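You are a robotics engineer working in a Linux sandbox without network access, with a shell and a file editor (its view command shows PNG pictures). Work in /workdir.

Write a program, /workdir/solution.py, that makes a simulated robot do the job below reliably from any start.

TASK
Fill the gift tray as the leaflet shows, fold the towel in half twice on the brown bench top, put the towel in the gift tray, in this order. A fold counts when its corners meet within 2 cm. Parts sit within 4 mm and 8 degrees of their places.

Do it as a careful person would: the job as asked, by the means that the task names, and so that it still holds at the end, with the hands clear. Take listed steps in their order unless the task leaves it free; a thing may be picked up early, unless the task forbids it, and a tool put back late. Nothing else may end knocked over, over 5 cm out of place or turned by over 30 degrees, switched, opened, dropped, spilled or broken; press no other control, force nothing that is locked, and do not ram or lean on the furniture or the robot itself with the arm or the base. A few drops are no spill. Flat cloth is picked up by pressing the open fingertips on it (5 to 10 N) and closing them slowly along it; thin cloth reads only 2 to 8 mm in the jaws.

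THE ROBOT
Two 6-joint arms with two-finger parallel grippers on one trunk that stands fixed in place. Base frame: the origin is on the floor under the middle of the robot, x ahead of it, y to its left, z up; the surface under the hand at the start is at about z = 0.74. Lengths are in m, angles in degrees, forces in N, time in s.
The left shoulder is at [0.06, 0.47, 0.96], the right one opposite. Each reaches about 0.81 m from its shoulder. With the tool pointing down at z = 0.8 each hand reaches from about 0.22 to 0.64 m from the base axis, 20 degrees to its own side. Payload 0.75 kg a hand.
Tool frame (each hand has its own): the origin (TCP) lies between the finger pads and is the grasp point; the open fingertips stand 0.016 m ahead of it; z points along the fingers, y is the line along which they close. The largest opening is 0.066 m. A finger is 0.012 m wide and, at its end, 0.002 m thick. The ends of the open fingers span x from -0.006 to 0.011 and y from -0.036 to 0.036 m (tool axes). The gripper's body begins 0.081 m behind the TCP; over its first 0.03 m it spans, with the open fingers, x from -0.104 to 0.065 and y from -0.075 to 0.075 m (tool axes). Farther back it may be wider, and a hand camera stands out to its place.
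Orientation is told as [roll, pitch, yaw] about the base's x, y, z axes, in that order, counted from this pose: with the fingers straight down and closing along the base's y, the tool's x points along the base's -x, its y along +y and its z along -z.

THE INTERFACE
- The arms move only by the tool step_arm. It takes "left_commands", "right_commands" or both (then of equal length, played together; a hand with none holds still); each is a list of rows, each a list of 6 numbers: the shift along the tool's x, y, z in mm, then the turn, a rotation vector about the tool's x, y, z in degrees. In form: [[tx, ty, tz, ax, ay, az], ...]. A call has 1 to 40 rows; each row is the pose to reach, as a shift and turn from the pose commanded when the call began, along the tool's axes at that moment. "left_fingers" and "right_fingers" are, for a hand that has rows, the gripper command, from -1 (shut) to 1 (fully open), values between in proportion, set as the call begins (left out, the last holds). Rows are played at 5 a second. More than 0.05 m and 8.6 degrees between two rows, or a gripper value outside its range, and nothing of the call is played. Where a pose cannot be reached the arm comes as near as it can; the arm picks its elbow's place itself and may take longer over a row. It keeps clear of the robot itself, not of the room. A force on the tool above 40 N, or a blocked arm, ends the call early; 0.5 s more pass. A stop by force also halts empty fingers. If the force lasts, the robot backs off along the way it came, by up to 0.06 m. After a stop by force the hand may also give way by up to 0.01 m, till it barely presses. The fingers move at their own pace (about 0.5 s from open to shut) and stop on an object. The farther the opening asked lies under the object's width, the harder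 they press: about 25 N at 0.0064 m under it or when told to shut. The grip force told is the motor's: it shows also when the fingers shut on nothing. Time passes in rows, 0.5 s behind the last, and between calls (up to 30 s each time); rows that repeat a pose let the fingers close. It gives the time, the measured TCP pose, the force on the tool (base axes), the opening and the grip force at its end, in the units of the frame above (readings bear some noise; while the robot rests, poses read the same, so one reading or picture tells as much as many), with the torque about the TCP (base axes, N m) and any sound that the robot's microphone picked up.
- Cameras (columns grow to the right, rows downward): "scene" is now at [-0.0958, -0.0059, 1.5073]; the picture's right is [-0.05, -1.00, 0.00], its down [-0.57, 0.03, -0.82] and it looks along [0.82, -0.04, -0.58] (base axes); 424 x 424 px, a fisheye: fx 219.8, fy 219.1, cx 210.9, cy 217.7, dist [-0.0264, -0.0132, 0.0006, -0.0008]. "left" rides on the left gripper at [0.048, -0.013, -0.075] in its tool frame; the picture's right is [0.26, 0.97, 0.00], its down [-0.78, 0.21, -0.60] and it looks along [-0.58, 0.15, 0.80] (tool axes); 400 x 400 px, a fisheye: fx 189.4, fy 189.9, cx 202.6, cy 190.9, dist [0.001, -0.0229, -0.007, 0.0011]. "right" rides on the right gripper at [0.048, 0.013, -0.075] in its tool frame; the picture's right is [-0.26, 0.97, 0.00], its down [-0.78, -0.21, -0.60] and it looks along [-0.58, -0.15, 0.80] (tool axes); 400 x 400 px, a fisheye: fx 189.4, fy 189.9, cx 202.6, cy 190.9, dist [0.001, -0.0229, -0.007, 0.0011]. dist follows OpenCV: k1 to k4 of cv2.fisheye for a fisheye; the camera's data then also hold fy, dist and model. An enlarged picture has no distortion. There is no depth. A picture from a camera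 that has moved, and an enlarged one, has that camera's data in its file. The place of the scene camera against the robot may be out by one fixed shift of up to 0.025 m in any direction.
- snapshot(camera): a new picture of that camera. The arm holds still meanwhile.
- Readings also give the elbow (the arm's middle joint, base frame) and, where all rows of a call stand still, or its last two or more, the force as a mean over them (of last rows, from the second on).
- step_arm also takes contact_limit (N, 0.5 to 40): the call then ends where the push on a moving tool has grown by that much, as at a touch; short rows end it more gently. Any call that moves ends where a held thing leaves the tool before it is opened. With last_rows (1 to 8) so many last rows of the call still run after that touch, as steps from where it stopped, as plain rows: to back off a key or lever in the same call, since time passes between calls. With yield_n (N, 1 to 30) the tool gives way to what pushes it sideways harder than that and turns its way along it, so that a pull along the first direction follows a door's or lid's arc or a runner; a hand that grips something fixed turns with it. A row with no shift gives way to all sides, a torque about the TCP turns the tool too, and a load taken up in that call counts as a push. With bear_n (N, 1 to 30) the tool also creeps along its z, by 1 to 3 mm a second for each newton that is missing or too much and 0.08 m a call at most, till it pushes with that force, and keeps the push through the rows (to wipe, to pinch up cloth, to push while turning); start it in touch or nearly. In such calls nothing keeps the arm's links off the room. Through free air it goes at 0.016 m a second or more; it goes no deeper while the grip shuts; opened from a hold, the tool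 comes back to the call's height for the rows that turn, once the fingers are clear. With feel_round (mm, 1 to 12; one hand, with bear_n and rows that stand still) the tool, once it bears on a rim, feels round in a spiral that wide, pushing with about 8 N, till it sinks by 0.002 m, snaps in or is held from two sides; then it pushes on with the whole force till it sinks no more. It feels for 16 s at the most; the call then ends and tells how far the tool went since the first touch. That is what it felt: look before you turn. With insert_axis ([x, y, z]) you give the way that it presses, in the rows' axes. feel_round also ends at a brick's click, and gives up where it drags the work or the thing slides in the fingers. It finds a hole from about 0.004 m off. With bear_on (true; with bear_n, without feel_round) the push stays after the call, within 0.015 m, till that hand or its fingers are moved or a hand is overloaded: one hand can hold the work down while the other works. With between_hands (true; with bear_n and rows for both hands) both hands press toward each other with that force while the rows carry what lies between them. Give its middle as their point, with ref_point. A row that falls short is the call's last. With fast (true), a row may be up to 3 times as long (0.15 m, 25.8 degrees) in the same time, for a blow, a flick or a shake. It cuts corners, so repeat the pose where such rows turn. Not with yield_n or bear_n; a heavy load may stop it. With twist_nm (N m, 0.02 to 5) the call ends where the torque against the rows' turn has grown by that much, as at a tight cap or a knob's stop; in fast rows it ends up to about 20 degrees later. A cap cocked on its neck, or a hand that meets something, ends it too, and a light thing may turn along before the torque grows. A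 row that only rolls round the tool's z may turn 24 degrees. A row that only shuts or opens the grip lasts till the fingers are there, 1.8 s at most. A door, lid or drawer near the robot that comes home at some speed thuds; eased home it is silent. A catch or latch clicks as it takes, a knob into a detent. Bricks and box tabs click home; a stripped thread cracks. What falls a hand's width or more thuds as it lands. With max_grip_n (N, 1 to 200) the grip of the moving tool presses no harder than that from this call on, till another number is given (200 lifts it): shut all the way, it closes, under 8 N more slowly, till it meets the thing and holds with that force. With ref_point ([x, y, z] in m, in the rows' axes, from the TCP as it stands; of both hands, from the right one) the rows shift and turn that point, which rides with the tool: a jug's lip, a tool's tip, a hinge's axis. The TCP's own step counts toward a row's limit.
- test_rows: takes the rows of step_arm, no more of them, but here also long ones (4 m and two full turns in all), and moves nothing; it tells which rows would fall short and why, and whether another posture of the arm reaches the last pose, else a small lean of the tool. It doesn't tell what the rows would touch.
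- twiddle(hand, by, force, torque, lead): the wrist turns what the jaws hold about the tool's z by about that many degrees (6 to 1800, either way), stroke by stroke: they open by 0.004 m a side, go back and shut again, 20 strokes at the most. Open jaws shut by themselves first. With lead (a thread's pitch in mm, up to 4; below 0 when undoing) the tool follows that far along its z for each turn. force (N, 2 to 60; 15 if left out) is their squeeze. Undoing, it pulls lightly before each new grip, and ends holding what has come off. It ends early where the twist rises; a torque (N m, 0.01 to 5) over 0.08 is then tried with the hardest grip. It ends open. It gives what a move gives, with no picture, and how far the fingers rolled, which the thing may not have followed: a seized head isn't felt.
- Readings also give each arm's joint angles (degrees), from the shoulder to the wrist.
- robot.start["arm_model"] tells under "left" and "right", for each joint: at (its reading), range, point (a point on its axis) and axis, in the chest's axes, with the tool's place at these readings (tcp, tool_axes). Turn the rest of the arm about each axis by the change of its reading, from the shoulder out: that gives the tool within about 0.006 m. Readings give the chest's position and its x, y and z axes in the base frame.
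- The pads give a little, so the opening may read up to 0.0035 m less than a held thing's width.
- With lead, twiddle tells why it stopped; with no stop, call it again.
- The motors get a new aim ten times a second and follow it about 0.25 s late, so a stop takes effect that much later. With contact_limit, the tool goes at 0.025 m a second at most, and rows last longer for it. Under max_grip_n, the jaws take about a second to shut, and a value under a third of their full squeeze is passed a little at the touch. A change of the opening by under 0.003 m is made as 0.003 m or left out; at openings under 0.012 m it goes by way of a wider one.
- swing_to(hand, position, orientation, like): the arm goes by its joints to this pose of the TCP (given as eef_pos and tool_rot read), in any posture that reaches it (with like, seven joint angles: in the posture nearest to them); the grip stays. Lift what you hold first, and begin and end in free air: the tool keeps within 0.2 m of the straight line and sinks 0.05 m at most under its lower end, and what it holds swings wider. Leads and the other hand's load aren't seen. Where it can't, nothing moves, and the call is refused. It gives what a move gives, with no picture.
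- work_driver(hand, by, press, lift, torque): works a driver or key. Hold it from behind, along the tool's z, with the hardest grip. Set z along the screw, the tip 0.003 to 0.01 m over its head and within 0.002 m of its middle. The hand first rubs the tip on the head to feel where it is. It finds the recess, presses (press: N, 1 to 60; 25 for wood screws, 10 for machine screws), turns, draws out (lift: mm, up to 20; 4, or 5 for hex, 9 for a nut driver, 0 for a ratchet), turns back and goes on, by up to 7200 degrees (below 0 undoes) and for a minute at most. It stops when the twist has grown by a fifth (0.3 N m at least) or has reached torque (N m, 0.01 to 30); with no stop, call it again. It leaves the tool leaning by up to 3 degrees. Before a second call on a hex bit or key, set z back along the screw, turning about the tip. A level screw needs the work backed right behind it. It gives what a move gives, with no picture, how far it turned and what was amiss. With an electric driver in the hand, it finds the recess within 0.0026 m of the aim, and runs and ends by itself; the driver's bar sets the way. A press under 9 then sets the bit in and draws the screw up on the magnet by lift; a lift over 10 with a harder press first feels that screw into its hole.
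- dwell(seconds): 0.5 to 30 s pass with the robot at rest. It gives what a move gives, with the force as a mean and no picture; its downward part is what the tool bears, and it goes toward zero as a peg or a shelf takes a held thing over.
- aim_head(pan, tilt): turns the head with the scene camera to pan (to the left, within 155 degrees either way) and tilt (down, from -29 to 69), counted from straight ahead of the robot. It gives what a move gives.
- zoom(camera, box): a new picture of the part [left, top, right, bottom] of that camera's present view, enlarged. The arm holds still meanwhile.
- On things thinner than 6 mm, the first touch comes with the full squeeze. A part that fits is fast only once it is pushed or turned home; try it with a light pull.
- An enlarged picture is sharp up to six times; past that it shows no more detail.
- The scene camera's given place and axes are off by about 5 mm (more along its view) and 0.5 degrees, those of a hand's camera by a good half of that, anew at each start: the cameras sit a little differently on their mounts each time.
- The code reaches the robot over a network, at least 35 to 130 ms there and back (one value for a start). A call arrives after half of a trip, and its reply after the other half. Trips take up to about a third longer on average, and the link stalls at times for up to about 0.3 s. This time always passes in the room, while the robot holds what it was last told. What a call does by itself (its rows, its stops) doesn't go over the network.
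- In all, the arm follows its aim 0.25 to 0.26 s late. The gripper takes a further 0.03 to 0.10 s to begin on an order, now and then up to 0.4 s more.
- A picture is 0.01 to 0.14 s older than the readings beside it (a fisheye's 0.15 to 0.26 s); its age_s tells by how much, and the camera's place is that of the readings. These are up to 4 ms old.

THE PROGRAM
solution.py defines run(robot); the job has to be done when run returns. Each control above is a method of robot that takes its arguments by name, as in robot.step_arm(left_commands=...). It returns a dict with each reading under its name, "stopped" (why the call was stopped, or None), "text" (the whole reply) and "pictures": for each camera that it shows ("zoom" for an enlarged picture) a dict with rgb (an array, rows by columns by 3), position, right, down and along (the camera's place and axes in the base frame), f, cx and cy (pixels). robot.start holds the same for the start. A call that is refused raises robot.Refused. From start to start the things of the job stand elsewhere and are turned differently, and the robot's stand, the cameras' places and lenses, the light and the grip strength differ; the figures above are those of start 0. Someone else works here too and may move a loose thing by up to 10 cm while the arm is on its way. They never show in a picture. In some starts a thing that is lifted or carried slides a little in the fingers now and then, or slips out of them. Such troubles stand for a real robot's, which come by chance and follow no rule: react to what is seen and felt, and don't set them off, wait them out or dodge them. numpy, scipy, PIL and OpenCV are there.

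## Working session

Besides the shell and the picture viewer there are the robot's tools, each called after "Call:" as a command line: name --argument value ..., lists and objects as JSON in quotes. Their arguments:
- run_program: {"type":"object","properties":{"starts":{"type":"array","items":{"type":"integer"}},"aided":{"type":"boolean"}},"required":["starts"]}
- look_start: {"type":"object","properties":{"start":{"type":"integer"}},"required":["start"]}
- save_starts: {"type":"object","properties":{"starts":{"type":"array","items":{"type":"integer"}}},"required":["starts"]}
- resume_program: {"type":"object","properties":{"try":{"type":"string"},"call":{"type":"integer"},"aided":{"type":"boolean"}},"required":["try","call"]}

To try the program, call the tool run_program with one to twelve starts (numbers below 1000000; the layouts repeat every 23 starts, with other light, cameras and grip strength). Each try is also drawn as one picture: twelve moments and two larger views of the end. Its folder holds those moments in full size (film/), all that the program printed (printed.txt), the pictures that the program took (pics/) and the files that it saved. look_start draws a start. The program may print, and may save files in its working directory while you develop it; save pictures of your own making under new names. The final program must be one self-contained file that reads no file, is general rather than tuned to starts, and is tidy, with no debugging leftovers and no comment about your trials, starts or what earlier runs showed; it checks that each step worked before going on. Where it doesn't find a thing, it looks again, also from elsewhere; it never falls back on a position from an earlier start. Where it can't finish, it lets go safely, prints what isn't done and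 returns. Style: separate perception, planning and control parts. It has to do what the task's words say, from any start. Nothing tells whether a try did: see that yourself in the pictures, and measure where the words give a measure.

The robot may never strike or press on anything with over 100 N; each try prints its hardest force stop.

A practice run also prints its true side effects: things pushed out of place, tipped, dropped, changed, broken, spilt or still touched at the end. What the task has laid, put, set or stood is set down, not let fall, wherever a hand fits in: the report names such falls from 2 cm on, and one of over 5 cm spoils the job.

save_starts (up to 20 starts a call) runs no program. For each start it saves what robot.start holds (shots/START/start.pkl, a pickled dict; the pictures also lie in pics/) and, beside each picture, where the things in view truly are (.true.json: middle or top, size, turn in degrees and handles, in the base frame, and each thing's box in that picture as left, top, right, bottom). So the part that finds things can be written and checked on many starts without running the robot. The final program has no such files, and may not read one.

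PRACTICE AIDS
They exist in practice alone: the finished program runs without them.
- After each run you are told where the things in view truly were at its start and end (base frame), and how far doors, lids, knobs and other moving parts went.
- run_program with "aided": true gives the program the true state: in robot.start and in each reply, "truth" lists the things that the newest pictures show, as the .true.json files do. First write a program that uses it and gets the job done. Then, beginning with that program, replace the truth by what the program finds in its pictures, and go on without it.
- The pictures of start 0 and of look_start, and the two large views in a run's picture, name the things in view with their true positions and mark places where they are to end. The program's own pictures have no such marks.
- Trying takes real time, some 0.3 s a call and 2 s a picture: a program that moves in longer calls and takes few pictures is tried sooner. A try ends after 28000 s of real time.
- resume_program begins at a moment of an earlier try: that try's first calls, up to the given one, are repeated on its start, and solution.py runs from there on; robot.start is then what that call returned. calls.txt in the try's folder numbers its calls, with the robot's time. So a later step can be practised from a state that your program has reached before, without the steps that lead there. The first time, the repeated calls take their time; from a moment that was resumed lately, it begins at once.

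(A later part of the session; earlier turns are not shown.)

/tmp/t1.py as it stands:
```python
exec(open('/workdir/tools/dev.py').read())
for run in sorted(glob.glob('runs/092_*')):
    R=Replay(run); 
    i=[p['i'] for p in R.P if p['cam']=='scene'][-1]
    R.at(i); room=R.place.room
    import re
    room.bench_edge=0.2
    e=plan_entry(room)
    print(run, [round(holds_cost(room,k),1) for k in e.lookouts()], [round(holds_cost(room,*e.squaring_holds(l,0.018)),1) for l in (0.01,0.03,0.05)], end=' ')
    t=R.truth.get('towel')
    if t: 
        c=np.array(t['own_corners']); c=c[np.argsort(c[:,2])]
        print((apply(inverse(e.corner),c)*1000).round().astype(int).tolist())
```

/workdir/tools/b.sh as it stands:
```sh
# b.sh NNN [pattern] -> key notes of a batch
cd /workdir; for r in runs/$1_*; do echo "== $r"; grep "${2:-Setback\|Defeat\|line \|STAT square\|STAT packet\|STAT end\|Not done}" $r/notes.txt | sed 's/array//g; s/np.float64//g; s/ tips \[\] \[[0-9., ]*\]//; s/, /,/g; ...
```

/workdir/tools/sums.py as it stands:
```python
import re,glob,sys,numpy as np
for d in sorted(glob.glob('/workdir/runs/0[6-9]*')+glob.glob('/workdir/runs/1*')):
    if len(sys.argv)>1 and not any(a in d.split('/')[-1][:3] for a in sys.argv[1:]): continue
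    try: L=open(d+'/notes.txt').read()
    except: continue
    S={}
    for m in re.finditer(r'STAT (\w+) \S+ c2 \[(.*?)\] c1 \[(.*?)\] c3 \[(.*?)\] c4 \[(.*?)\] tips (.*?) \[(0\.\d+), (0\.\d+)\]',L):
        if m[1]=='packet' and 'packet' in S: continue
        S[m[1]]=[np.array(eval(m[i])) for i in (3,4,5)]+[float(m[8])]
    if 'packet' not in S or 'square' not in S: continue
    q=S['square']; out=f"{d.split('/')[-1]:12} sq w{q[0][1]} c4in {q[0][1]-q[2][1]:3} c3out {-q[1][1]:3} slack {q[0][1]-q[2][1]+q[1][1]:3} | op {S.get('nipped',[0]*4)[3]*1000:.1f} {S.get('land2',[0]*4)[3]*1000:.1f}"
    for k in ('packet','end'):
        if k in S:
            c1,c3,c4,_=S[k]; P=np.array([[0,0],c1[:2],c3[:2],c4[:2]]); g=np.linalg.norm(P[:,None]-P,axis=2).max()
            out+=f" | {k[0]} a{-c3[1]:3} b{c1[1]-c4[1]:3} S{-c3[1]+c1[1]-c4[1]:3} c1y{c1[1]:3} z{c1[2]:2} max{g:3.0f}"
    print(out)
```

```bash
cd /workdir && sed -i 's/R=Replay(run); /R=Replay(run[5:]);/' /tmp/t1.py && python3 /tmp/t1.py
```

```text
runs/092_start47 [np.float64(0.2), np.float64(0.0), np.float64(0.0)] [np.float64(0.2), np.float64(0.2), np.float64(0.2)] [[-1, 34, 7], [-3, 20, 10], [-10, 25, 14], [-13, 53, 23]]
runs/092_start48 [np.float64(0.0), np.float64(0.0), np.float64(0.0)] [np.float64(0.0), np.float64(0.0), np.float64(0.0)] [[0, 35, 7], [2, 15, 9], [1, 17, 16], [1, 37, 34]]
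runs/092_start50 [np.float64(0.0), np.float64(0.0), np.float64(0.0)] [np.float64(0.0), np.float64(0.0), np.float64(0.0)] [[1, 42, 7], [-2, 39, 12], [1, 14, 17], [-8, 44, 30]]
runs/092_start52 [np.float64(0.0), np.float64(0.0), np.float64(0.0)] [np.float64(0.0), np.float64(0.0), np.float64(0.0)] [[7, 25, 7], [7, 8, 7], [3, 11, 21], [1, 33, 31]]
runs/092_start54 [np.float64(0.0), np.float64(0.0), np.float64(0.0)] [np.float64(0.0), np.float64(0.0), np.float64(0.0)] [[-2, 26, 7], [-5, 17, 12], [-2, 16, 18], [-1, 35, 24]]
runs/092_start57 [np.float64(0.0), np.float64(0.0), np.float64(0.0)] [np.float64(0.0), np.float64(0.0), np.float64(0.0)] [[1, 34, 7], [-4, 21, 10], [0, 19, 24], [-2, 41, 33]]
runs/092_start58 [np.float64(0.1), np.float64(0.0), np.float64(0.0)] [np.float64(0.1), np.float64(0.1), np.float64(0.1)] [[39, -164, 3], [31, -157, 10], [40, -148, 23], [37, -157, 31]]
runs/092_start59 [np.float64(0.0), np.float64(0.0), np.float64(0.0)] [np.float64(0.0), np.float64(0.0), np.float64(0.0)] [[239, -202, 3], [232, -200, 7], [424, -176, 28], [398, -162, 39]]
runs/092_start60 [np.float64(0.0), np.float64(0.0), np.float64(0.0)] [np.float64(0.0), np.float64(0.0), np.float64(0.0)] [[-2, 30, 7], [-1, 19, 11], [6, 13, 17], [0, 42, 25]]
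runs/092_start62 [np.float64(0.0), np.float64(0.0), np.float64(0.0)] [np.float64(0.0), np.float64(0.0), np.float64(0.0)] [[-6, 38, 7], [-13, 30, 13], [-1, 16, 17], [-4, 35, 24]]
runs/092_start67 [np.float64(0.0), np.float64(0.0), np.float64(0.0)] [np.float64(0.0), np.float64(0.0), np.float64(0.0)] [[461, -435, -78], [127, -67, 3], [296, -520, 4], [354, 31, 12]]
runs/092_start68 [np.float64(0.1), np.float64(0.0), np.float64(0.0)] [np.float64(0.2), np.float64(0.2), np.float64(0.2)] [[17, 28, 7], [17, 7, 7], [13, 11, 16], [11, 18, 23]]
```

Call:
run_program --starts '[69,72,74,76,78,79,81,84,86,87,88,89]' --aided true

```text
start 69: the program ran to its end; ended at 856 s after 428 calls; force stops 0; side effects: none; picture: runs/095_start69/film.png
truly, at the start (base frame, m): gift tray middle [0.55, -0.398, 0.76], turned 172.0 degrees; hair mask jar middle [0.303, -0.225, 0.765], turned 142.0 degrees; shampoo bar box middle [0.496, 0.064, 0.775], turned -3.0 degrees; hair oil bottle middle [0.472, -0.166, 0.785], turned 153.0 degrees; hair tie box middle [0.487, -0.057, 0.78], turned -56.0 degrees; hair mist bottle middle [0.552, -0.065, 0.789], turned -114.0 degrees; conditioner bottle middle [0.604, 0.025, 0.799], turned -84.0 degrees; towel middle [0.405, 0.247, 0.758], its own corners [[0.282, 0.316, 0.754], [0.403, 0.266, 0.743], [0.572, 0.179, 0.743], [0.341, 0.088, 0.743]], 37% lying open; brown bench top top [0.605, 0.02, 0.74], turned -90.0 degrees; gift tray top [0.517, -0.393, 0.744], turned 172.0 degrees
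truly, at the end (base frame, m): gift tray middle [0.55, -0.396, 0.76], turned 172.0 degrees; hair mask jar middle [0.654, -0.287, 0.769], turned -46.0 degrees; shampoo bar box middle [0.647, -0.343, 0.779], turned 172.0 degrees; hair oil bottle middle [0.639, -0.39, 0.789], turned 115.0 degrees; hair tie box middle [0.633, -0.438, 0.784], turned -8.0 degrees; hair mist bottle middle [0.628, -0.482, 0.793], turned -152.0 degrees; conditioner bottle middle [0.621, -0.534, 0.803], turned -121.0 degrees; towel middle [0.53, -0.39, 0.756], its own corners [[0.592, -0.493, 0.779], [0.58, -0.512, 0.748], [0.586, -0.518, 0.747], [0.59, -0.496, 0.758]], 27% lying open; brown bench top top [0.605, 0.02, 0.74], turned -90.0 degrees; gift tray top [0.517, -0.392, 0.744], turned 172.0 degrees; sun fluid box middle [0.535, -0.82, 0.789], turned -75.0 degrees; wide lock lid middle [0.45, -0.895, 0.757], turned -99.0 degrees
The gift tray is filled, with the folded towel in it.

start 72: the program ran to its end; ended at 840 s after 417 calls; force stops 0; side effects: none; picture: runs/095_start72/film.png
truly, at the start (base frame, m): gift tray middle [0.514, -0.301, 0.76], turned 5.0 degrees; hair mask jar middle [0.325, -0.06, 0.765], turned 24.0 degrees; shampoo bar box middle [0.459, 0.03, 0.775], turned 87.0 degrees; hair oil bottle middle [0.49, -0.069, 0.785], turned 140.0 degrees; hair tie box middle [0.415, -0.057, 0.78], turned -67.0 degrees; hair mist bottle middle [0.596, -0.05, 0.789], turned -71.0 degrees; conditioner bottle middle [0.604, 0.024, 0.799], turned 5.0 degrees; towel middle [0.454, 0.331, 0.757], its own corners [[0.343, 0.429, 0.743], [0.462, 0.356, 0.743], [0.618, 0.244, 0.743], [0.375, 0.184, 0.743]], 37% lying open; brown bench top top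 [0.655, 0.07, 0.74], turned -90.0 degrees; gift tray top [0.547, -0.298, 0.744], turned 5.0 degrees
truly, at the end (base frame, m): gift tray middle [0.513, -0.299, 0.76], turned 5.0 degrees; hair mask jar middle [0.436, -0.428, 0.769], turned 29.0 degrees; shampoo bar box middle [0.432, -0.372, 0.779], turned -177.0 degrees; hair oil bottle middle [0.427, -0.325, 0.789], turned 175.0 degrees; hair tie box middle [0.423, -0.278, 0.784], turned -175.0 degrees; hair mist bottle middle [0.42, -0.232, 0.793], turned -22.0 degrees; conditioner bottle middle [0.415, -0.181, 0.803], turned -94.0 degrees; towel middle [0.559, -0.304, 0.756], its own corners [[0.641, -0.396, 0.782], [0.636, -0.407, 0.747], [0.641, -0.404, 0.749], [0.639, -0.385, 0.775]], 27% lying open; brown bench top top [0.655, 0.07, 0.74], turned -90.0 degrees; gift tray top [0.546, -0.297, 0.744], turned 5.0 degrees; wide lock lid middle [0.5, -0.845, 0.757], turned -99.0 degrees; sun fluid box middle [0.585, -0.77, 0.789], turned -75.0 degrees
Setback: the conditioner bottle is not in the hand as it was.
The gift tray is filled, with the folded towel in it.

start 74: the program ran to its end; ended at 865 s after 425 calls; force stops 0; side effects: none; picture: runs/095_start74/film.png
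truly, at the start (base frame, m): gift tray middle [0.513, -0.359, 0.76], turned -97.0 degrees; hair mask jar middle [0.302, -0.076, 0.765], turned 32.0 degrees; shampoo bar box middle [0.616, -0.07, 0.775], turned 171.0 degrees; hair oil bottle middle [0.308, 0.063, 0.785], turned -99.0 degrees; hair tie box middle [0.566, -0.183, 0.78], turned 177.0 degrees; hair mist bottle middle [0.558, -0.02, 0.789], turned -61.0 degrees; conditioner bottle middle [0.439, -0.046, 0.799], turned -15.0 degrees; towel middle [0.461, 0.293, 0.759], its own corners [[0.336, 0.363, 0.743], [0.461, 0.311, 0.743], [0.623, 0.232, 0.743], [0.39, 0.14, 0.743]], 35% lying open; brown bench top top [0.605, 0.02, 0.74], turned -90.0 degrees; gift tray top [0.509, -0.392, 0.744], turned -97.0 degrees
truly, at the end (base frame, m): gift tray middle [0.513, -0.359, 0.76], turned -97.0 degrees; hair mask jar middle [0.403, -0.255, 0.769], turned 24.0 degrees; shampoo bar box middle [0.459, -0.264, 0.779], turned 83.0 degrees; hair oil bottle middle [0.508, -0.269, 0.789], turned -166.0 degrees; hair tie box middle [0.553, -0.276, 0.784], turned -97.0 degrees; hair mist bottle middle [0.599, -0.281, 0.793], turned -68.0 degrees; conditioner bottle middle [0.65, -0.288, 0.803], turned -51.0 degrees; towel middle [0.518, -0.384, 0.756], its own corners [[0.633, -0.326, 0.774], [0.637, -0.325, 0.747], [0.635, -0.322, 0.751], [0.63, -0.321, 0.758]], 27% lying open; brown bench top top [0.605, 0.02, 0.74], turned -90.0 degrees; gift tray top [0.509, -0.392, 0.744], turned -97.0 degrees; sun fluid box middle [0.535, -0.82, 0.789], turned -75.0 degrees; wide lock lid middle [0.45, -0.895, 0.757], turned -99.0 degrees
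The gift tray is filled, with the folded towel in it.

start 76: the program ran to its end; ended at 837 s after 393 calls; force stops 0; side effects: none; picture: runs/095_start76/film.png
truly, at the start (base frame, m): gift tray middle [0.492, -0.36, 0.76], turned 92.0 degrees; hair mask jar middle [0.285, -0.173, 0.765], turned 172.0 degrees; shampoo bar box middle [0.525, -0.011, 0.775], turned -5.0 degrees; hair oil bottle middle [0.431, 0.009, 0.785], turned -104.0 degrees; hair tie box middle [0.511, -0.147, 0.78], turned -41.0 degrees; hair mist bottle middle [0.614, -0.088, 0.789], turned -109.0 degrees; conditioner bottle middle [0.623, -0.163, 0.799], turned 27.0 degrees; towel middle [0.433, 0.261, 0.757], its own corners [[0.295, 0.322, 0.743], [0.431, 0.282, 0.743], [0.603, 0.21, 0.743], [0.375, 0.106, 0.743]], 36% lying open; brown bench top top [0.605, 0.02, 0.74], turned -90.0 degrees; gift tray top [0.49, -0.327, 0.744], turned 92.0 degrees
truly, at the end (base frame, m): gift tray middle [0.49, -0.36, 0.76], turned 92.0 degrees; hair mask jar middle [0.616, -0.444, 0.769], turned 158.0 degrees; shampoo bar box middle [0.559, -0.445, 0.779], turned -88.0 degrees; hair oil bottle middle [0.512, -0.448, 0.789], turned -147.0 degrees; hair tie box middle [0.465, -0.448, 0.784], turned -88.0 degrees; hair mist bottle middle [0.42, -0.451, 0.793], turned 179.0 degrees; conditioner bottle middle [0.366, -0.452, 0.803], turned -60.0 degrees; towel middle [0.501, -0.315, 0.756], its own corners [[0.607, -0.245, 0.778], [0.606, -0.243, 0.747], [0.604, -0.238, 0.747], [0.61, -0.238, 0.761]], 27% lying open; brown bench top top [0.605, 0.02, 0.74], turned -90.0 degrees; gift tray top [0.489, -0.327, 0.744], turned 92.0 degrees; sun fluid box middle [0.535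, -0.82, 0.789], turned -75.0 degrees; wide lock lid middle [0.45, -0.895, 0.757], turned -99.0 degrees
Setback: the hair tie box is not where it was.
The gift tray is filled, with the folded towel in it.

start 78: the program ran to its end; ended at 710 s after 368 calls; force stops 0; side effects: none; picture: runs/095_start78/film.png
truly, at the start (base frame, m): gift tray middle [0.452, -0.403, 0.76], turned -96.0 degrees; hair mask jar middle [0.475, -0.152, 0.765], turned -27.0 degrees; shampoo bar box middle [0.639, -0.148, 0.775], turned -19.0 degrees; hair oil bottle middle [0.375, -0.085, 0.785], turned -126.0 degrees; hair tie box middle [0.277, -0.152, 0.78], turned -11.0 degrees; hair mist bottle middle [0.529, -0.218, 0.789], turned -63.0 degrees; conditioner bottle middle [0.615, -0.063, 0.799], turned 174.0 degrees; towel middle [0.361, 0.162, 0.758], its own corners [[0.245, 0.245, 0.743], [0.364, 0.182, 0.743], [0.526, 0.079, 0.743], [0.287, 0.011, 0.743]], 36% lying open; brown bench top top [0.605, -0.08, 0.74], turned -90.0 degrees; gift tray top [0.449, -0.436, 0.744], turned -96.0 degrees
truly, at the end (base frame, m): gift tray middle [0.452, -0.403, 0.76], turned -95.0 degrees; hair mask jar middle [0.338, -0.305, 0.769], turned -63.0 degrees; shampoo bar box middle [0.394, -0.309, 0.779], turned -95.0 degrees; hair oil bottle middle [0.442, -0.314, 0.789], turned 178.0 degrees; hair tie box middle [0.49, -0.319, 0.784], turned 85.0 degrees; hair mist bottle middle [0.534, -0.323, 0.793], turned -84.0 degrees; conditioner bottle middle [0.587, -0.328, 0.803], turned -162.0 degrees; towel middle [0.444, -0.447, 0.756], its own corners [[0.335, -0.511, 0.777], [0.329, -0.505, 0.747], [0.33, -0.511, 0.747], [0.332, -0.511, 0.771]],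 27% lying open; brown bench top top [0.605, -0.08, 0.74], turned -90.0 degrees; gift tray top [0.449, -0.436, 0.744], turned -95.0 degrees
The gift tray is filled, with the folded towel in it.

start 79: the program ran to its end; ended at 810 s after 417 calls; force stops 0; side effects: none; picture: runs/095_start79/film.png
truly, at the start (base frame, m): gift tray middle [0.478, -0.345, 0.76], turned -5.0 degrees; hair mask jar middle [0.304, -0.05, 0.765], turned -170.0 degrees; shampoo bar box middle [0.471, 0.058, 0.775], turned 73.0 degrees; hair oil bottle middle [0.421, -0.09, 0.785], turned -14.0 degrees; hair tie box middle [0.526, -0.119, 0.78], turned -69.0 degrees; hair mist bottle middle [0.498, -0.021, 0.789], turned -75.0 degrees; conditioner bottle middle [0.603, -0.099, 0.799], turned 2.0 degrees; towel middle [0.376, 0.276, 0.758], its own corners [[0.275, 0.381, 0.743], [0.384, 0.295, 0.743], [0.523, 0.169, 0.743], [0.274, 0.146, 0.743]], 37% lying open; brown bench top top [0.605, 0.02, 0.74], turned -90.0 degrees; gift tray top [0.51, -0.348, 0.744], turned -5.0 degrees
truly, at the end (base frame, m): gift tray middle [0.474, -0.346, 0.76], turned -5.0 degrees; hair mask jar middle [0.376, -0.461, 0.769], turned 171.0 degrees; shampoo bar box middle [0.381, -0.404, 0.779], turned -5.0 degrees; hair oil bottle middle [0.386, -0.356, 0.789], turned 12.0 degrees; hair tie box middle [0.388, -0.31, 0.784], turned 175.0 degrees; hair mist bottle middle [0.393, -0.264, 0.793], turned -50.0 degrees; conditioner bottle middle [0.398, -0.212, 0.803], turned 43.0 degrees; towel middle [0.517, -0.352, 0.756], its own corners [[0.585, -0.448, 0.772], [0.579, -0.47, 0.747], [0.583, -0.468, 0.751], [0.585, -0.449, 0.75]], 27% lying open; brown bench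 top top [0.605, 0.02, 0.74], turned -90.0 degrees; gift tray top [0.507, -0.348, 0.744], turned -5.0 degrees; sun fluid box middle [0.535, -0.82, 0.789], turned -75.0 degrees; wide lock lid middle [0.45, -0.895, 0.757], turned -99.0 degrees
Setback: something is in the way to the conditioner bottle.
The gift tray is filled, with the folded towel in it.

start 81: the program ran to its end; ended at 946 s after 448 calls; force stops 0; side effects: none; picture: runs/095_start81/film.png
truly, at the start (base frame, m): gift tray middle [0.428, -0.246, 0.76], turned -90.0 degrees; hair mask jar middle [0.351, -0.063, 0.765], turned -108.0 degrees; shampoo bar box middle [0.395, 0.144, 0.775], turned -47.0 degrees; hair oil bottle middle [0.491, 0.089, 0.785], turned -55.0 degrees; hair tie box middle [0.318, 0.083, 0.78], turned -28.0 degrees; hair mist bottle middle [0.451, -0.005, 0.789], turned -66.0 degrees; conditioner bottle middle [0.552, 0.052, 0.799], turned -78.0 degrees; towel middle [0.336, 0.352, 0.758], its own corners [[0.257, 0.47, 0.743], [0.342, 0.371, 0.743], [0.459, 0.218, 0.743], [0.216, 0.231, 0.743]], 37% lying open; brown bench top top [0.555, 0.12, 0.74], turned -90.0 degrees; gift tray top [0.428, -0.279, 0.744], turned -90.0 degrees; gift set leaflet middle [0.731, -0.245, 0.873], turned -95.0 degrees
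truly, at the end (base frame, m): gift tray middle [0.428, -0.247, 0.76], turned -90.0 degrees; hair mask jar middle [0.305, -0.158, 0.769], turned -108.0 degrees; shampoo bar box middle [0.361, -0.159, 0.779], turned -90.0 degrees; hair oil bottle middle [0.411, -0.158, 0.789], turned -114.0 degrees; hair tie box middle [0.457, -0.158, 0.784], turned -90.0 degrees; hair mist bottle middle [0.503, -0.158, 0.793], turned -95.0 degrees; conditioner bottle middle [0.554, -0.158, 0.803], turned -121.0 degrees; towel middle [0.452, -0.271, 0.757], its own corners [[0.53, -0.194, 0.763], [0.552, -0.2, 0.747], [0.561, -0.194, 0.747], [0.549, -0.194, 0.755]], 27% lying open; brown bench top top [0.555, 0.12, 0.74], turned -90.0 degrees; gift tray top [0.428, -0.28, 0.744], turned -90.0 degrees; sun fluid box middle [0.485, -0.72, 0.789], turned -75.0 degrees; wide lock lid middle [0.4, -0.795, 0.757], turned -99.0 degrees; tall security case middle [0.505, -0.81, 0.783], turned -78.0 degrees
Setback: a layer of the towel slipped from the fingers.
The gift tray is filled, with the folded towel in it.

start 84: the program ran to its end; ended at 749 s after 377 calls; force stops 0; side effects: none; picture: runs/095_start84/film.png
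truly, at the start (base frame, m): gift tray middle [0.436, -0.301, 0.76], turned -88.0 degrees; hair mask jar middle [0.316, -0.009, 0.765], turned -15.0 degrees; shampoo bar box middle [0.448, 0.063, 0.775], turned 68.0 degrees; hair oil bottle middle [0.275, 0.089, 0.785], turned 10.0 degrees; hair tie box middle [0.338, -0.131, 0.78], turned 54.0 degrees; hair mist bottle middle [0.47, -0.079, 0.789], turned -114.0 degrees; conditioner bottle middle [0.549, -0.01, 0.799], turned 73.0 degrees; towel middle [0.413, 0.318, 0.758], its own corners [[0.296, 0.406, 0.743], [0.415, 0.339, 0.743], [0.577, 0.243, 0.743], [0.338, 0.171, 0.743]], 35% lying open; brown bench top top [0.555, 0.07, 0.74], turned -90.0 degrees; gift tray top [0.437, -0.334, 0.744], turned -88.0 degrees
truly, at the end (base frame, m): gift tray middle [0.437, -0.302, 0.76], turned -88.0 degrees; hair mask jar middle [0.311, -0.219, 0.769], turned -13.0 degrees; shampoo bar box middle [0.367, -0.217, 0.779], turned 92.0 degrees; hair oil bottle middle [0.416, -0.215, 0.789], turned -70.0 degrees; hair tie box middle [0.462, -0.214, 0.784], turned 92.0 degrees; hair mist bottle middle [0.508, -0.211, 0.793], turned -141.0 degrees; conditioner bottle middle [0.56, -0.208, 0.803], turned 30.0 degrees; towel middle [0.461, -0.323, 0.756], its own corners [[0.554, -0.243, 0.782], [0.559, -0.248, 0.747], [0.565, -0.244, 0.749], [0.56, -0.244, 0.76]], 27% lying open; brown bench top top [0.555, 0.07, 0.74], turned -90.0 degrees; gift tray top [0.438, -0.335, 0.744], turned -88.0 degrees; sun fluid box middle [0.485, -0.77, 0.789], turned -75.0 degrees; wide lock lid middle [0.4, -0.845, 0.757], turned -99.0 degrees; tall security case middle [0.505, -0.86, 0.783], turned -78.0 degrees
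The gift tray is filled, with the folded towel in it.

start 86: the program ran to its end; ended at 795 s after 414 calls; force stops 0; side effects: none; picture: runs/095_start86/film.png
truly, at the start (base frame, m): gift tray middle [0.537, -0.426, 0.76], turned 8.0 degrees; hair mask jar middle [0.331, -0.157, 0.765], turned 19.0 degrees; shampoo bar box middle [0.65, -0.114, 0.775], turned -159.0 degrees; hair oil bottle middle [0.49, -0.214, 0.785], turned 179.0 degrees; hair tie box middle [0.567, -0.045, 0.78], turned 169.0 degrees; hair mist bottle middle [0.571, -0.162, 0.789], turned -83.0 degrees; conditioner bottle middle [0.399, -0.006, 0.799], turned 101.0 degrees; towel middle [0.416, 0.235, 0.758], its own corners [[0.294, 0.315, 0.743], [0.417, 0.257, 0.743], [0.559, 0.156, 0.743], [0.341, 0.086, 0.743]], 36% lying open; brown bench top top [0.605, -0.03, 0.74], turned -90.0 degrees; gift tray top [0.57, -0.421, 0.744], turned 8.0 degrees
truly, at the end (base frame, m): gift tray middle [0.537, -0.426, 0.76], turned 8.0 degrees; hair mask jar middle [0.466, -0.558, 0.769], turned -64.0 degrees; shampoo bar box middle [0.458, -0.503, 0.779], turned -172.0 degrees; hair oil bottle middle [0.451, -0.456, 0.789], turned 82.0 degrees; hair tie box middle [0.445, -0.408, 0.784], turned 7.0 degrees; hair mist bottle middle [0.439, -0.365, 0.793], turned 150.0 degrees; conditioner bottle middle [0.432, -0.313, 0.803], turned 123.0 degrees; towel middle [0.577, -0.423, 0.757], its own corners [[0.668, -0.507, 0.778], [0.663, -0.515, 0.747], [0.667, -0.509, 0.747], [0.668, -0.506, 0.755]], 27% lying open; brown bench top top [0.605, -0.03, 0.74], turned -90.0 degrees; gift tray top [0.569, -0.421, 0.744], turned 8.0 degrees; sun fluid box middle [0.535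, -0.87, 0.789], turned -75.0 degrees
The gift tray is filled, with the folded towel in it.

start 87: the program ran to its end; ended at 787 s after 373 calls; force stops 0; side effects: none; picture: runs/095_start87/film.png
truly, at the start (base frame, m): gift tray middle [0.448, -0.332, 0.76], turned -85.0 degrees; hair mask jar middle [0.327, -0.105, 0.765], turned -113.0 degrees; shampoo bar box middle [0.289, 0.036, 0.775], turned 145.0 degrees; hair oil bottle middle [0.444, 0.035, 0.785], turned -71.0 degrees; hair tie box middle [0.556, -0.084, 0.78], turned -37.0 degrees; hair mist bottle middle [0.548, -0.144, 0.789], turned -118.0 degrees; conditioner bottle middle [0.441, -0.051, 0.799], turned -67.0 degrees; towel middle [0.363, 0.272, 0.758], its own corners [[0.255, 0.351, 0.766], [0.36, 0.293, 0.743], [0.505, 0.228, 0.743], [0.316, 0.116, 0.743]], 33% lying open; brown bench top top [0.605, 0.02, 0.74], turned -90.0 degrees; gift tray top [0.451, -0.365, 0.744], turned -85.0 degrees
truly, at the end (base frame, m): gift tray middle [0.445, -0.333, 0.76], turned -84.0 degrees; hair mask jar middle [0.314, -0.257, 0.769], turned -108.0 degrees; shampoo bar box middle [0.37, -0.252, 0.779], turned 96.0 degrees; hair oil bottle middle [0.419, -0.247, 0.789], turned -65.0 degrees; hair tie box middle [0.465, -0.242, 0.784], turned -85.0 degrees; hair mist bottle middle [0.511, -0.238, 0.793], turned -128.0 degrees; conditioner bottle middle [0.563, -0.233, 0.803], turned -107.0 degrees; towel middle [0.449, -0.362, 0.757], its own corners [[0.533, -0.272, 0.78], [0.544, -0.275, 0.747], [0.533, -0.272, 0.747], [0.534, -0.272, 0.761]], 27% lying open; brown bench top top [0.605, 0.02, 0.74], turned -90.0 degrees; gift tray top [0.448, -0.366, 0.744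], turned -84.0 degrees; sun fluid box middle [0.535, -0.82, 0.789], turned -75.0 degrees; wide lock lid middle [0.45, -0.895, 0.757], turned -99.0 degrees
The gift tray is filled, with the folded towel in it.

start 88: the program ran to its end; ended at 792 s after 402 calls; force stops 0; side effects: none; picture: runs/095_start88/film.png
truly, at the start (base frame, m): gift tray middle [0.466, -0.284, 0.76], turned -93.0 degrees; hair mask jar middle [0.323, -0.001, 0.765], turned 148.0 degrees; shampoo bar box middle [0.468, -0.092, 0.775], turned -84.0 degrees; hair oil bottle middle [0.63, 0.061, 0.785], turned -84.0 degrees; hair tie box middle [0.425, 0.056, 0.78], turned -134.0 degrees; hair mist bottle middle [0.565, 0.026, 0.789], turned -89.0 degrees; conditioner bottle middle [0.511, 0.001, 0.799], turned 85.0 degrees; towel middle [0.506, 0.348, 0.759], its own corners [[0.417, 0.432, 0.775], [0.507, 0.366, 0.743], [0.669, 0.255, 0.743], [0.422, 0.202, 0.743]], 35% lying open; brown bench top top [0.655, 0.07, 0.74], turned -90.0 degrees; gift tray top [0.464, -0.317, 0.744], turned -93.0 degrees
truly, at the end (base frame, m): gift tray middle [0.466, -0.284, 0.76], turned -93.0 degrees; hair mask jar middle [0.35, -0.19, 0.769], turned 115.0 degrees; shampoo bar box middle [0.406, -0.193, 0.779], turned -94.0 degrees; hair oil bottle middle [0.454, -0.195, 0.789], turned -163.0 degrees; hair tie box middle [0.5, -0.198, 0.784], turned -93.0 degrees; hair mist bottle middle [0.546, -0.201, 0.793], turned -48.0 degrees; conditioner bottle middle [0.598, -0.202, 0.803], turned 52.0 degrees; towel middle [0.478, -0.305, 0.756], its own corners [[0.581, -0.242, 0.79], [0.59, -0.246, 0.747], [0.59, -0.24, 0.747], [0.585, -0.238, 0.755]], 27% lying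 open; brown bench top top [0.655, 0.07, 0.74], turned -90.0 degrees; gift tray top [0.465, -0.317, 0.744], turned -93.0 degrees; sun fluid box middle [0.585, -0.77, 0.789], turned -75.0 degrees; wide lock lid middle [0.5, -0.845, 0.757], turned -99.0 degrees
The gift tray is filled, with the folded towel in it.

start 89: the program ran to its end; ended at 819 s after 401 calls; force stops 0; side effects: none; picture: runs/095_start89/film.png
truly, at the start (base frame, m): gift tray middle [0.485, -0.315, 0.76], turned 26.0 degrees; hair mask jar middle [0.472, 0.07, 0.765], turned 142.0 degrees; shampoo bar box middle [0.437, -0.03, 0.775], turned 24.0 degrees; hair oil bottle middle [0.506, 0.001, 0.785], turned 87.0 degrees; hair tie box middle [0.548, 0.073, 0.78], turned 179.0 degrees; hair mist bottle middle [0.575, -0.073, 0.789], turned -70.0 degrees; conditioner bottle middle [0.342, -0.053, 0.799], turned -50.0 degrees; towel middle [0.514, 0.318, 0.758], its own corners [[0.397, 0.395, 0.743], [0.52, 0.338, 0.743], [0.685, 0.253, 0.743], [0.453, 0.162, 0.743]], 37% lying open; brown bench top top [0.655, 0.07, 0.74], turned -90.0 degrees; gift tray top [0.514, -0.3, 0.744], turned 26.0 degrees
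truly, at the end (base frame, m): gift tray middle [0.484, -0.315, 0.76], turned 26.0 degrees; hair mask jar middle [0.458, -0.463, 0.769], turned -177.0 degrees; shampoo bar box middle [0.433, -0.413, 0.779], turned 26.0 degrees; hair oil bottle middle [0.413, -0.369, 0.789], turned -21.0 degrees; hair tie box middle [0.392, -0.327, 0.784], turned 25.0 degrees; hair mist bottle middle [0.372, -0.286, 0.793], turned -119.0 degrees; conditioner bottle middle [0.349, -0.24, 0.803], turned -24.0 degrees; towel middle [0.529, -0.307, 0.756], its own corners [[0.64, -0.367, 0.784], [0.636, -0.371, 0.747], [0.641, -0.368, 0.747], [0.638, -0.363, 0.778]], 27% lying open; brown bench top top [0.655, 0.07, 0.74], turned -90.0 degrees; gift tray top [0.514, -0.301, 0.744], turned 26.0 degrees; sun fluid box middle [0.585, -0.77, 0.789], turned -75.0 degrees; wide lock lid middle [0.5, -0.845, 0.757], turned -99.0 degrees
The gift tray is filled, with the folded towel in it.
```

```bash
cd /workdir; cp -r src src_bak_ctx13; python3 tools/sums.py 095; sh tools/b.sh 095 "STAT square\|STAT packet\|STAT in\|STAT end\|  fold \|overhang" 190 | sed 's/^\[[0-9]* [0-9]*s\] *//'
```

```text
095_start69  sq w255 c4in  14 c3out   9 slack   5 | op 6.7 4.3 | p a  9 b -1 S  8 c1y -7 z20 max 14 | e a  7 b -1 S  6 c1y -9 z39 max 25
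095_start72  sq w255 c4in  15 c3out   6 slack   9 | op 4.3 4.0 | p a  6 b 15 S 21 c1y  2 z21 max 16 | e a  5 b -1 S  4 c1y -6 z42 max 23
095_start74  sq w257 c4in   5 c3out   2 slack   3 | op 6.5 5.2 | p a  2 b 19 S 21 c1y 13 z27 max 20 | e a  3 b  5 S  8 c1y  2 z34 max  8
095_start76  sq w255 c4in  17 c3out   7 slack  10 | op 7.0 6.7 | p a  8 b 13 S 21 c1y  7 z21 max 17 | e a  5 b  7 S 12 c1y  2 z38 max  8
095_start78  sq w254 c4in  19 c3out  11 slack   8 | op 6.7 6.4 | p a 12 b  8 S 20 c1y  6 z22 max 18 | e a  6 b  1 S  7 c1y -5 z37 max  9
095_start79  sq w256 c4in   8 c3out   3 slack   5 | op 4.2 4.0 | p a  5 b 15 S 20 c1y-12 z19 max 34 | e a  4 b  0 S  4 c1y -4 z32 max 22
095_start81  sq w254 c4in  12 c3out  13 slack  -1 | op 6.5 6.1 | p a 12 b  3 S 15 c1y -3 z21 max 27 | e a  6 b  0 S  6 c1y -6 z23 max 31
095_start84  sq w256 c4in  14 c3out   4 slack  10 | op 7.0 3.8 | p a  5 b 16 S 21 c1y 11 z22 max 17 | e a  4 b -1 S  3 c1y -5 z42 max 11
095_start86  sq w256 c4in  19 c3out   9 slack  10 | op 6.5 5.9 | p a  9 b  7 S 16 c1y -6 z22 max 16 | e a  5 b  0 S  5 c1y -6 z38 max 10
095_start87  sq w258 c4in  21 c3out  11 slack  10 | op 6.7 4.1 | p a 13 b  9 S 22 c1y -1 z22 max 13 | e a  4 b  0 S  4 c1y -4 z40 max 12
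095_start88  sq w256 c4in  12 c3out   8 slack   4 | op 7.0 4.3 | p a  6 b 17 S 23 c1y  7 z29 max 17 | e a  6 b  5 S 11 c1y -3 z50 max  9
095_start89  sq w255 c4in  23 c3out  12 slack  11 | op 4.8 4.4 | p a 12 b 10 S 22 c1y  5 z21 max 20 | e a  6 b  0 S  6 c1y -5 z44 max  8
== runs/095_start69
STAT square 13 c2 [351,-88,3] c1 [0,254,3] c3 [0,-8,5] c4 [4,240,15] gaps [14,8,254,249,262,240]
STAT square 65 c2 [520,-79,3] c1 [3,255,3] c3 [0,-9,5] c4 [5,241,15] gaps [15,9,255,250,264,241]
STAT packet 69 c2 [515,-69,3] c1 [12,-7,20] c3 [-1,-9,5] c4 [10,-6,13] gaps [3,9,14,11,13,11]
STAT in 82 c2 [561,-514,7] c1 [18,-10,25] c3 [-3,-17,7] c4 [17,-14,16] tips [[34,27,103]] [0.033,0.033] gaps [4,17,21,20,22,22]
fold [ 60.7 144.1   0. ] 4.4229 true [[27,14,25],[9,24,7],[6,7,7],[26,10,16]]
overhang 0.0199
fold [ 57.6 125.    0. ] 9.7811 true [[34,-4,39],[14,6,8],[9,-1,7],[31,-2,18]]
overhang -0.0001
STAT end 82 c2 [580,-512,8] c1 [20,-9,39] c3 [-5,-7,7] c4 [17,-8,18] gaps [4,8,22,22,26,19]
== runs/095_start72
STAT square 14 c2 [380,-75,3] c1 [1,255,3] c3 [-2,-5,14] c4 [4,240,13] gaps [16,5,255,244,260,240]
STAT square 57 c2 [525,-32,3] c1 [3,255,3] c3 [-1,-6,13] c4 [6,240,12] gaps [15,6,255,246,261,240]
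STAT packet 58 c2 [519,-30,3] c1 [9,2,21] c3 [-1,-6,10] c4 [9,-13,24] gaps [15,6,9,12,13,16]
STAT in 95 c2 [608,-409,7] c1 [3,2,27] c3 [1,-9,11] c4 [6,-15,25] tips [[38,23,98]] [0.0328,0.033] gaps [16,9,4,7,11,16]
fold [ 56.8 162.5   0. ] 2.989 true [[8,31,27],[4,29,7],[6,20,11],[10,15,25]]
overhang 0.0388
fold [ 60.6 134.3   0. ] 10.5394 true [[10,1,30],[4,3,7],[6,-3,10],[13,-4,28]]
overhang 0.0084
fold [ 62.5 129.2   0. ] 12.5386 true [[14,-4,42],[4,2,7],[6,-4,9],[25,-3,35]]
overhang 0.0022
STAT end 95 c2 [636,-407,7] c1 [11,-6,42] c3 [3,-5,9] c4 [22,-5,35] gaps [11,6,12,19,8,22]
== runs/095_start74
STAT square 12 c2 [326,-89,3] c1 [6,255,3] c3 [5,-3,12] c4 [11,251,16] gaps [7,6,256,255,259,252]
STAT square 65 c2 [527,-82,3] c1 [2,257,3] c3 [7,-2,12] c4 [8,252,16] gaps [8,7,257,255,260,252]
STAT packet 71 c2 [538,-77,3] c1 [5,13,27] c3 [6,-2,10] c4 [10,-6,15] gaps [20,6,14,5,16,11]
STAT in 173 c2 [636,-351,7] c1 [2,8,32] c3 [3,-7,12] c4 [6,-8,19] tips [[42,26,105]] [0.033,0.0328] gaps [17,7,9,4,15,10]
fold [ 36.4 156.7   0. ] 3.6688 true [[5,34,32],[3,25,7],[5,19,12],[9,17,19]]
overhang 0.0342
fold [ 23.1 125.    0. ] 4.6881 true [[9,1,34],[5,-1,7],[7,-3,11],[12,-4,18]]
overhang 0.0038
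STAT end 173 c2 [637,-325,7] c1 [4,2,34] c3 [2,-3,11] c4 [7,-3,18] gaps [6,4,4,5,4,8]
== runs/095_start76
STAT square 11 c2 [344,-69,3] c1 [6,255,3] c3 [9,-7,16] c4 [9,239,9] gaps [17,11,255,245,262,239]
STAT square 63 c2 [521,-84,3] c1 [7,255,3] c3 [9,-7,15] c4 [9,238,9] gaps [17,11,255,245,262,239]
STAT packet 66 c2 [527,-81,3] c1 [1,7,21] c3 [8,-8,11] c4 [4,-6,21] gaps [13,11,7,4,16,7]
STAT in -178 c2 [605,-259,7] c1 [-5,8,24] c3 [0,-14,8] c4 [-7,-9,20] tips [[42,33,102]] [0.0331,0.034] gaps [17,14,9,9,23,11]
fold [ 22.6 146.9   0. ] 1.0111 true [[-3,25,24],[1,17,7],[1,3,8],[-6,8,20]]
overhang 0.0242
fold [ 22.7 129.6  -0. ] 3.7326 true [[-2,6,32],[0,3,7],[2,-4,7],[-4,-4,21]]
overhang 0.008
fold [ 22.1 125.6   0. ] 4.9566 true [[-1,3,38],[0,1,7],[2,-4,7],[-4,-4,21]]
overhang 0.0045
STAT end -178 c2 [606,-243,7] c1 [-1,2,38] c3 [2,-5,7] c4 [-4,-5,21] gaps [8,5,2,6,8,6]
== runs/095_start78
STAT square 11 c2 [345,-69,3] c1 [3,254,3] c3 [7,-11,3] c4 [4,236,10] gaps [18,13,254,247,265,236]
STAT square 58 c2 [507,-108,3] c1 [6,254,3] c3 [6,-11,3] c4 [5,235,10] gaps [19,12,254,245,265,235]
STAT packet 62 c2 [514,-106,3] c1 [3,6,22] c3 [5,-12,4] c4 [3,-2,18] gaps [8,13,7,10,18,4]
STAT in -5 c2 [326,-478,7] c1 [5,-3,26] c3 [5,-18,7] c4 [3,-9,21] tips [[40,17,104]] [0.033,0.0326] gaps [7,18,6,9,15,9]
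fold [ 53.2 156.2   0. ] 2.3797 true [[7,29,26],[2,31,7],[6,14,7],[4,23,21]]
overhang 0.0328
fold [ 55.3 129.2   0. ] 10.7099 true [[14,-1,37],[7,5,7],[9,-1,7],[11,-1,31]]
overhang 0.0043
STAT end -5 c2 [329,-505,7] c1 [7,-5,37] c3 [2,-6,7] c4 [4,-6,31] gaps [3,6,8,2,5,7]
== runs/095_start79
STAT square 12 c2 [340,-76,3] c1 [4,255,3] c3 [-1,-3,12] c4 [1,248,7] gaps [8,3,255,251,258,248]
STAT square 58 c2 [496,-51,3] c1 [4,256,3] c3 [-1,-3,11] c4 [0,248,7] gaps [9,3,256,250,258,248]
STAT packet 59 c2 [492,-43,3] c1 [15,-12,19] c3 [-2,-5,9] c4 [20,-27,17] gaps [16,5,19,31,19,33]
STAT in 86 c2 [554,-472,7] c1 [21,-9,22] c3 [2,-6,10] c4 [24,-26,14] tips [[36,27,102]] [0.0332,0.0328] gaps [17,6,23,30,19,36]
fold [ 52.3 151.9   0. ] 7.5814 true [[23,16,22],[3,25,7],[5,19,10],[27,-1,14]]
overhang 0.0279
fold [ 57.8 131.6  -0. ] 14.257 true [[29,-4,33],[5,2,7],[8,-3,11],[28,-4,11]]
overhang 0.0053
fold [ 56.9 126.1   0. ] 15.9557 true [[29,-4,32],[6,0,7],[9,-4,11],[28,-4,10]]
overhang -0.0003
STAT end 86 c2 [579,-470,7] c1 [22,-4,32] c3 [2,-4,11] c4 [21,-4,10] gaps [1,4,23,19,20,22]
== runs/095_start81
STAT square 13 c2 [384,-88,3] c1 [4,258,3] c3 [-2,-12,11] c4 [-4,238,6] gaps [21,12,258,250,270,238]
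STAT square 66 c2 [547,0,3] c1 [1,257,3] c3 [-1,-13,8] c4 [-7,237,6] gaps [21,13,257,251,270,237]
STAT square 67 c2 [542,5,3] c1 [8,254,9] c3 [-1,-13,8] c4 [-3,242,13] gaps [16,13,254,256,267,242]
STAT packet 68 c2 [537,13,3] c1 [25,-3,21] c3 [0,-12,8] c4 [9,-6,23] gaps [16,12,25,11,27,11]
STAT in -180 c2 [552,-231,7] c1 [21,-16,24] c3 [-8,-19,7] c4 [1,-20,18] tips [[46,20,105]] [0.0331,0.0336] gaps [20,21,26,9,29,20]
fold [ 45.3 162.1  -0. ] 11.9841 true [[19,16,24],[-2,32,7],[-10,13,7],[-1,12,18]]
overhang 0.0391
fold [ 48.7 133.1   0. ] 19.7322 true [[20,-5,25],[-2,2,7],[-11,-4,7],[1,-5,16]]
overhang 0.0089
fold [ 49.2 132.1   0. ] 19.5466 true [[20,-5,24],[-2,1,7],[-11,-5,7],[1,-5,15]]
overhang 0.0077
STAT end -180 c2 [552,-200,7] c1 [22,-6,23] c3 [-9,-6,7] c4 [3,-6,15] gaps [19,11,23,12,31,7]
== runs/095_start84
STAT square 13 c2 [353,-69,3] c1 [-4,257,3] c3 [-3,-4,15] c4 [-6,244,9] gaps [13,5,257,249,262,244]
STAT square 65 c2 [507,-41,3] c1 [3,256,3] c3 [-4,-4,15] c4 [1,242,9] gaps [14,5,256,246,260,242]
STAT packet 65 c2 [511,-27,3] c1 [2,11,22] c3 [-4,-5,10] c4 [6,-5,22] gaps [16,7,11,10,17,8]
STAT in -178 c2 [557,-275,7] c1 [1,5,26] c3 [-6,-9,11] c4 [-2,-10,24] tips [[40,28,103]] [0.0329,0.0333] gaps [15,11,5,4,16,10]
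fold [ 51.8 164.5   0. ] 9.5091 true [[3,31,26],[2,26,7],[-4,17,11],[0,16,24]]
overhang 0.0404
fold [ 57.4 133.1  -0. ] 14.7702 true [[5,-3,39],[0,-1,7],[-7,-5,10],[-1,-5,23]]
overhang 0.0068
fold [ 58.6 130.6   0. ] 16.0921 true [[4,-6,42],[-1,-1,7],[-7,-5,9],[-2,-5,20]]
overhang 0.0037
STAT end -178 c2 [559,-248,7] c1 [5,-5,42] c3 [-6,-4,9] c4 [-1,-4,20] gaps [6,7,7,5,11,4]
== runs/095_start86
STAT square 16 c2 [372,-100,3] c1 [1,257,3] c3 [2,-7,5] c4 [3,239,20] gaps [18,7,257,246,264,239]
STAT square 66 c2 [529,-80,3] c1 [2,256,3] c3 [2,-9,5] c4 [4,237,21] gaps [19,9,256,246,265,237]
STAT packet 68 c2 [527,-69,3] c1 [13,-6,22] c3 [2,-9,5] c4 [10,-13,13] gaps [8,9,14,9,11,16]
STAT in 98 c2 [634,-522,7] c1 [7,-10,27] c3 [8,-17,7] c4 [9,-19,16] tips [[27,24,98]] [0.0325,0.0332] gaps [10,19,12,3,7,22]
fold [ 55.3 160.5   0. ] 5.4567 true [[21,20,27],[14,30,7],[22,13,7],[24,10,16]]
overhang 0.0365
fold [ 53.9 129.5   0. ] 13.1101 true [[25,-6,38],[18,0,7],[23,-5,7],[26,-6,15]]
overhang 0.0043
STAT end 98 c2 [663,-515,7] c1 [7,-6,38] c3 [5,-5,7] c4 [8,-6,15] gaps [1,7,9,3,2,10]
== runs/095_start87
STAT square 18 c2 [379,-118,3] c1 [5,256,3] c3 [2,-11,3] c4 [1,237,11] gaps [20,11,256,248,267,237]
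STAT square 65 c2 [530,-80,3] c1 [5,258,3] c3 [2,-11,3] c4 [1,237,11] gaps [21,11,258,248,269,237]
STAT packet 68 c2 [530,-74,3] c1 [7,-1,22] c3 [1,-13,4] c4 [9,-10,18] gaps [9,13,7,9,13,14]
STAT in -174 c2 [550,-303,7] c1 [10,-5,29] c3 [14,-15,7] c4 [13,-13,21] tips [[32,20,104]] [0.0331,0.0327] gaps [9,21,11,2,11,18]
fold [ 23.8 153.   -0. ] 3.8826 true [[21,26,29],[12,31,7],[25,15,7],[24,18,21]]
overhang 0.0315
fold [ 17.7 121.3  -0. ] 6.9657 true [[25,-1,40],[15,3,7],[25,-1,7],[24,-1,21]]
overhang 0.0016
STAT end -174 c2 [544,-275,7] c1 [11,-4,40] c3 [11,-4,7] c4 [10,-4,21] gaps [1,11,11,1,0,10]
== runs/095_start88
STAT square 11 c2 [372,-69,3] c1 [2,255,3] c3 [5,-7,8] c4 [9,244,19] gaps [13,8,255,252,262,245]
STAT square 57 c2 [520,-54,3] c1 [6,256,3] c3 [5,-8,8] c4 [12,244,18] gaps [13,9,256,252,263,244]
STAT packet 56 c2 [518,-42,3] c1 [11,7,29] c3 [3,-6,8] c4 [9,-10,13] gaps [17,7,13,7,16,13]
STAT in 177 c2 [587,-270,7] c1 [2,0,32] c3 [2,-14,8] c4 [3,-17,16] tips [[43,24,102]] [0.0329,0.0329] gaps [17,14,2,3,14,17]
fold [ 53.7 161.1   0. ] 3.9691 true [[2,29,32],[0,28,7],[1,14,8],[3,12,16]]
overhang 0.0375
fold [ 58.9 130.6  -0. ] 12.5287 true [[7,1,50],[-2,4,7],[-1,-2,7],[4,-3,15]]
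overhang 0.0044
STAT end 177 c2 [590,-246,7] c1 [9,-3,50] c3 [0,-6,7] c4 [5,-8,15] gaps [6,6,10,5,9,9]
== runs/095_start89
STAT square 16 c2 [370,-92,3] c1 [6,254,3] c3 [7,-11,14] c4 [7,232,11] gaps [22,13,254,244,266,232]
STAT square 57 c2 [515,-32,3] c1 [4,255,3] c3 [7,-12,10] c4 [4,232,10] gaps [23,14,255,244,267,232]
STAT packet 63 c2 [527,-36,3] c1 [-4,5,21] c3 [6,-12,10] c4 [4,-5,20] gaps [12,14,6,8,20,6]
STAT in 116 c2 [617,-385,7] c1 [-1,4,27] c3 [4,-17,7] c4 [3,-8,24] tips [[41,28,100]] [0.0334,0.0329] gaps [13,18,4,9,22,8]
fold [ 54.8 157.3   0. ] 4.3576 true [[2,29,27],[3,25,7],[7,7,7],[6,17,24]]
overhang 0.0335
fold [ 56.2 131.2  -0. ] 12.3182 true [[8,-2,40],[8,2,7],[8,-4,7],[12,-3,35]]
overhang 0.0058
fold [ 55.3 128.8  -0. ] 13.1282 true [[9,-4,44],[7,2,7],[8,-4,7],[14,-4,38]]
overhang 0.0034
STAT end 116 c2 [636,-371,7] c1 [2,-5,44] c3 [1,-6,7] c4 [6,-5,38] gaps [4,6,6,6,1,8]
```

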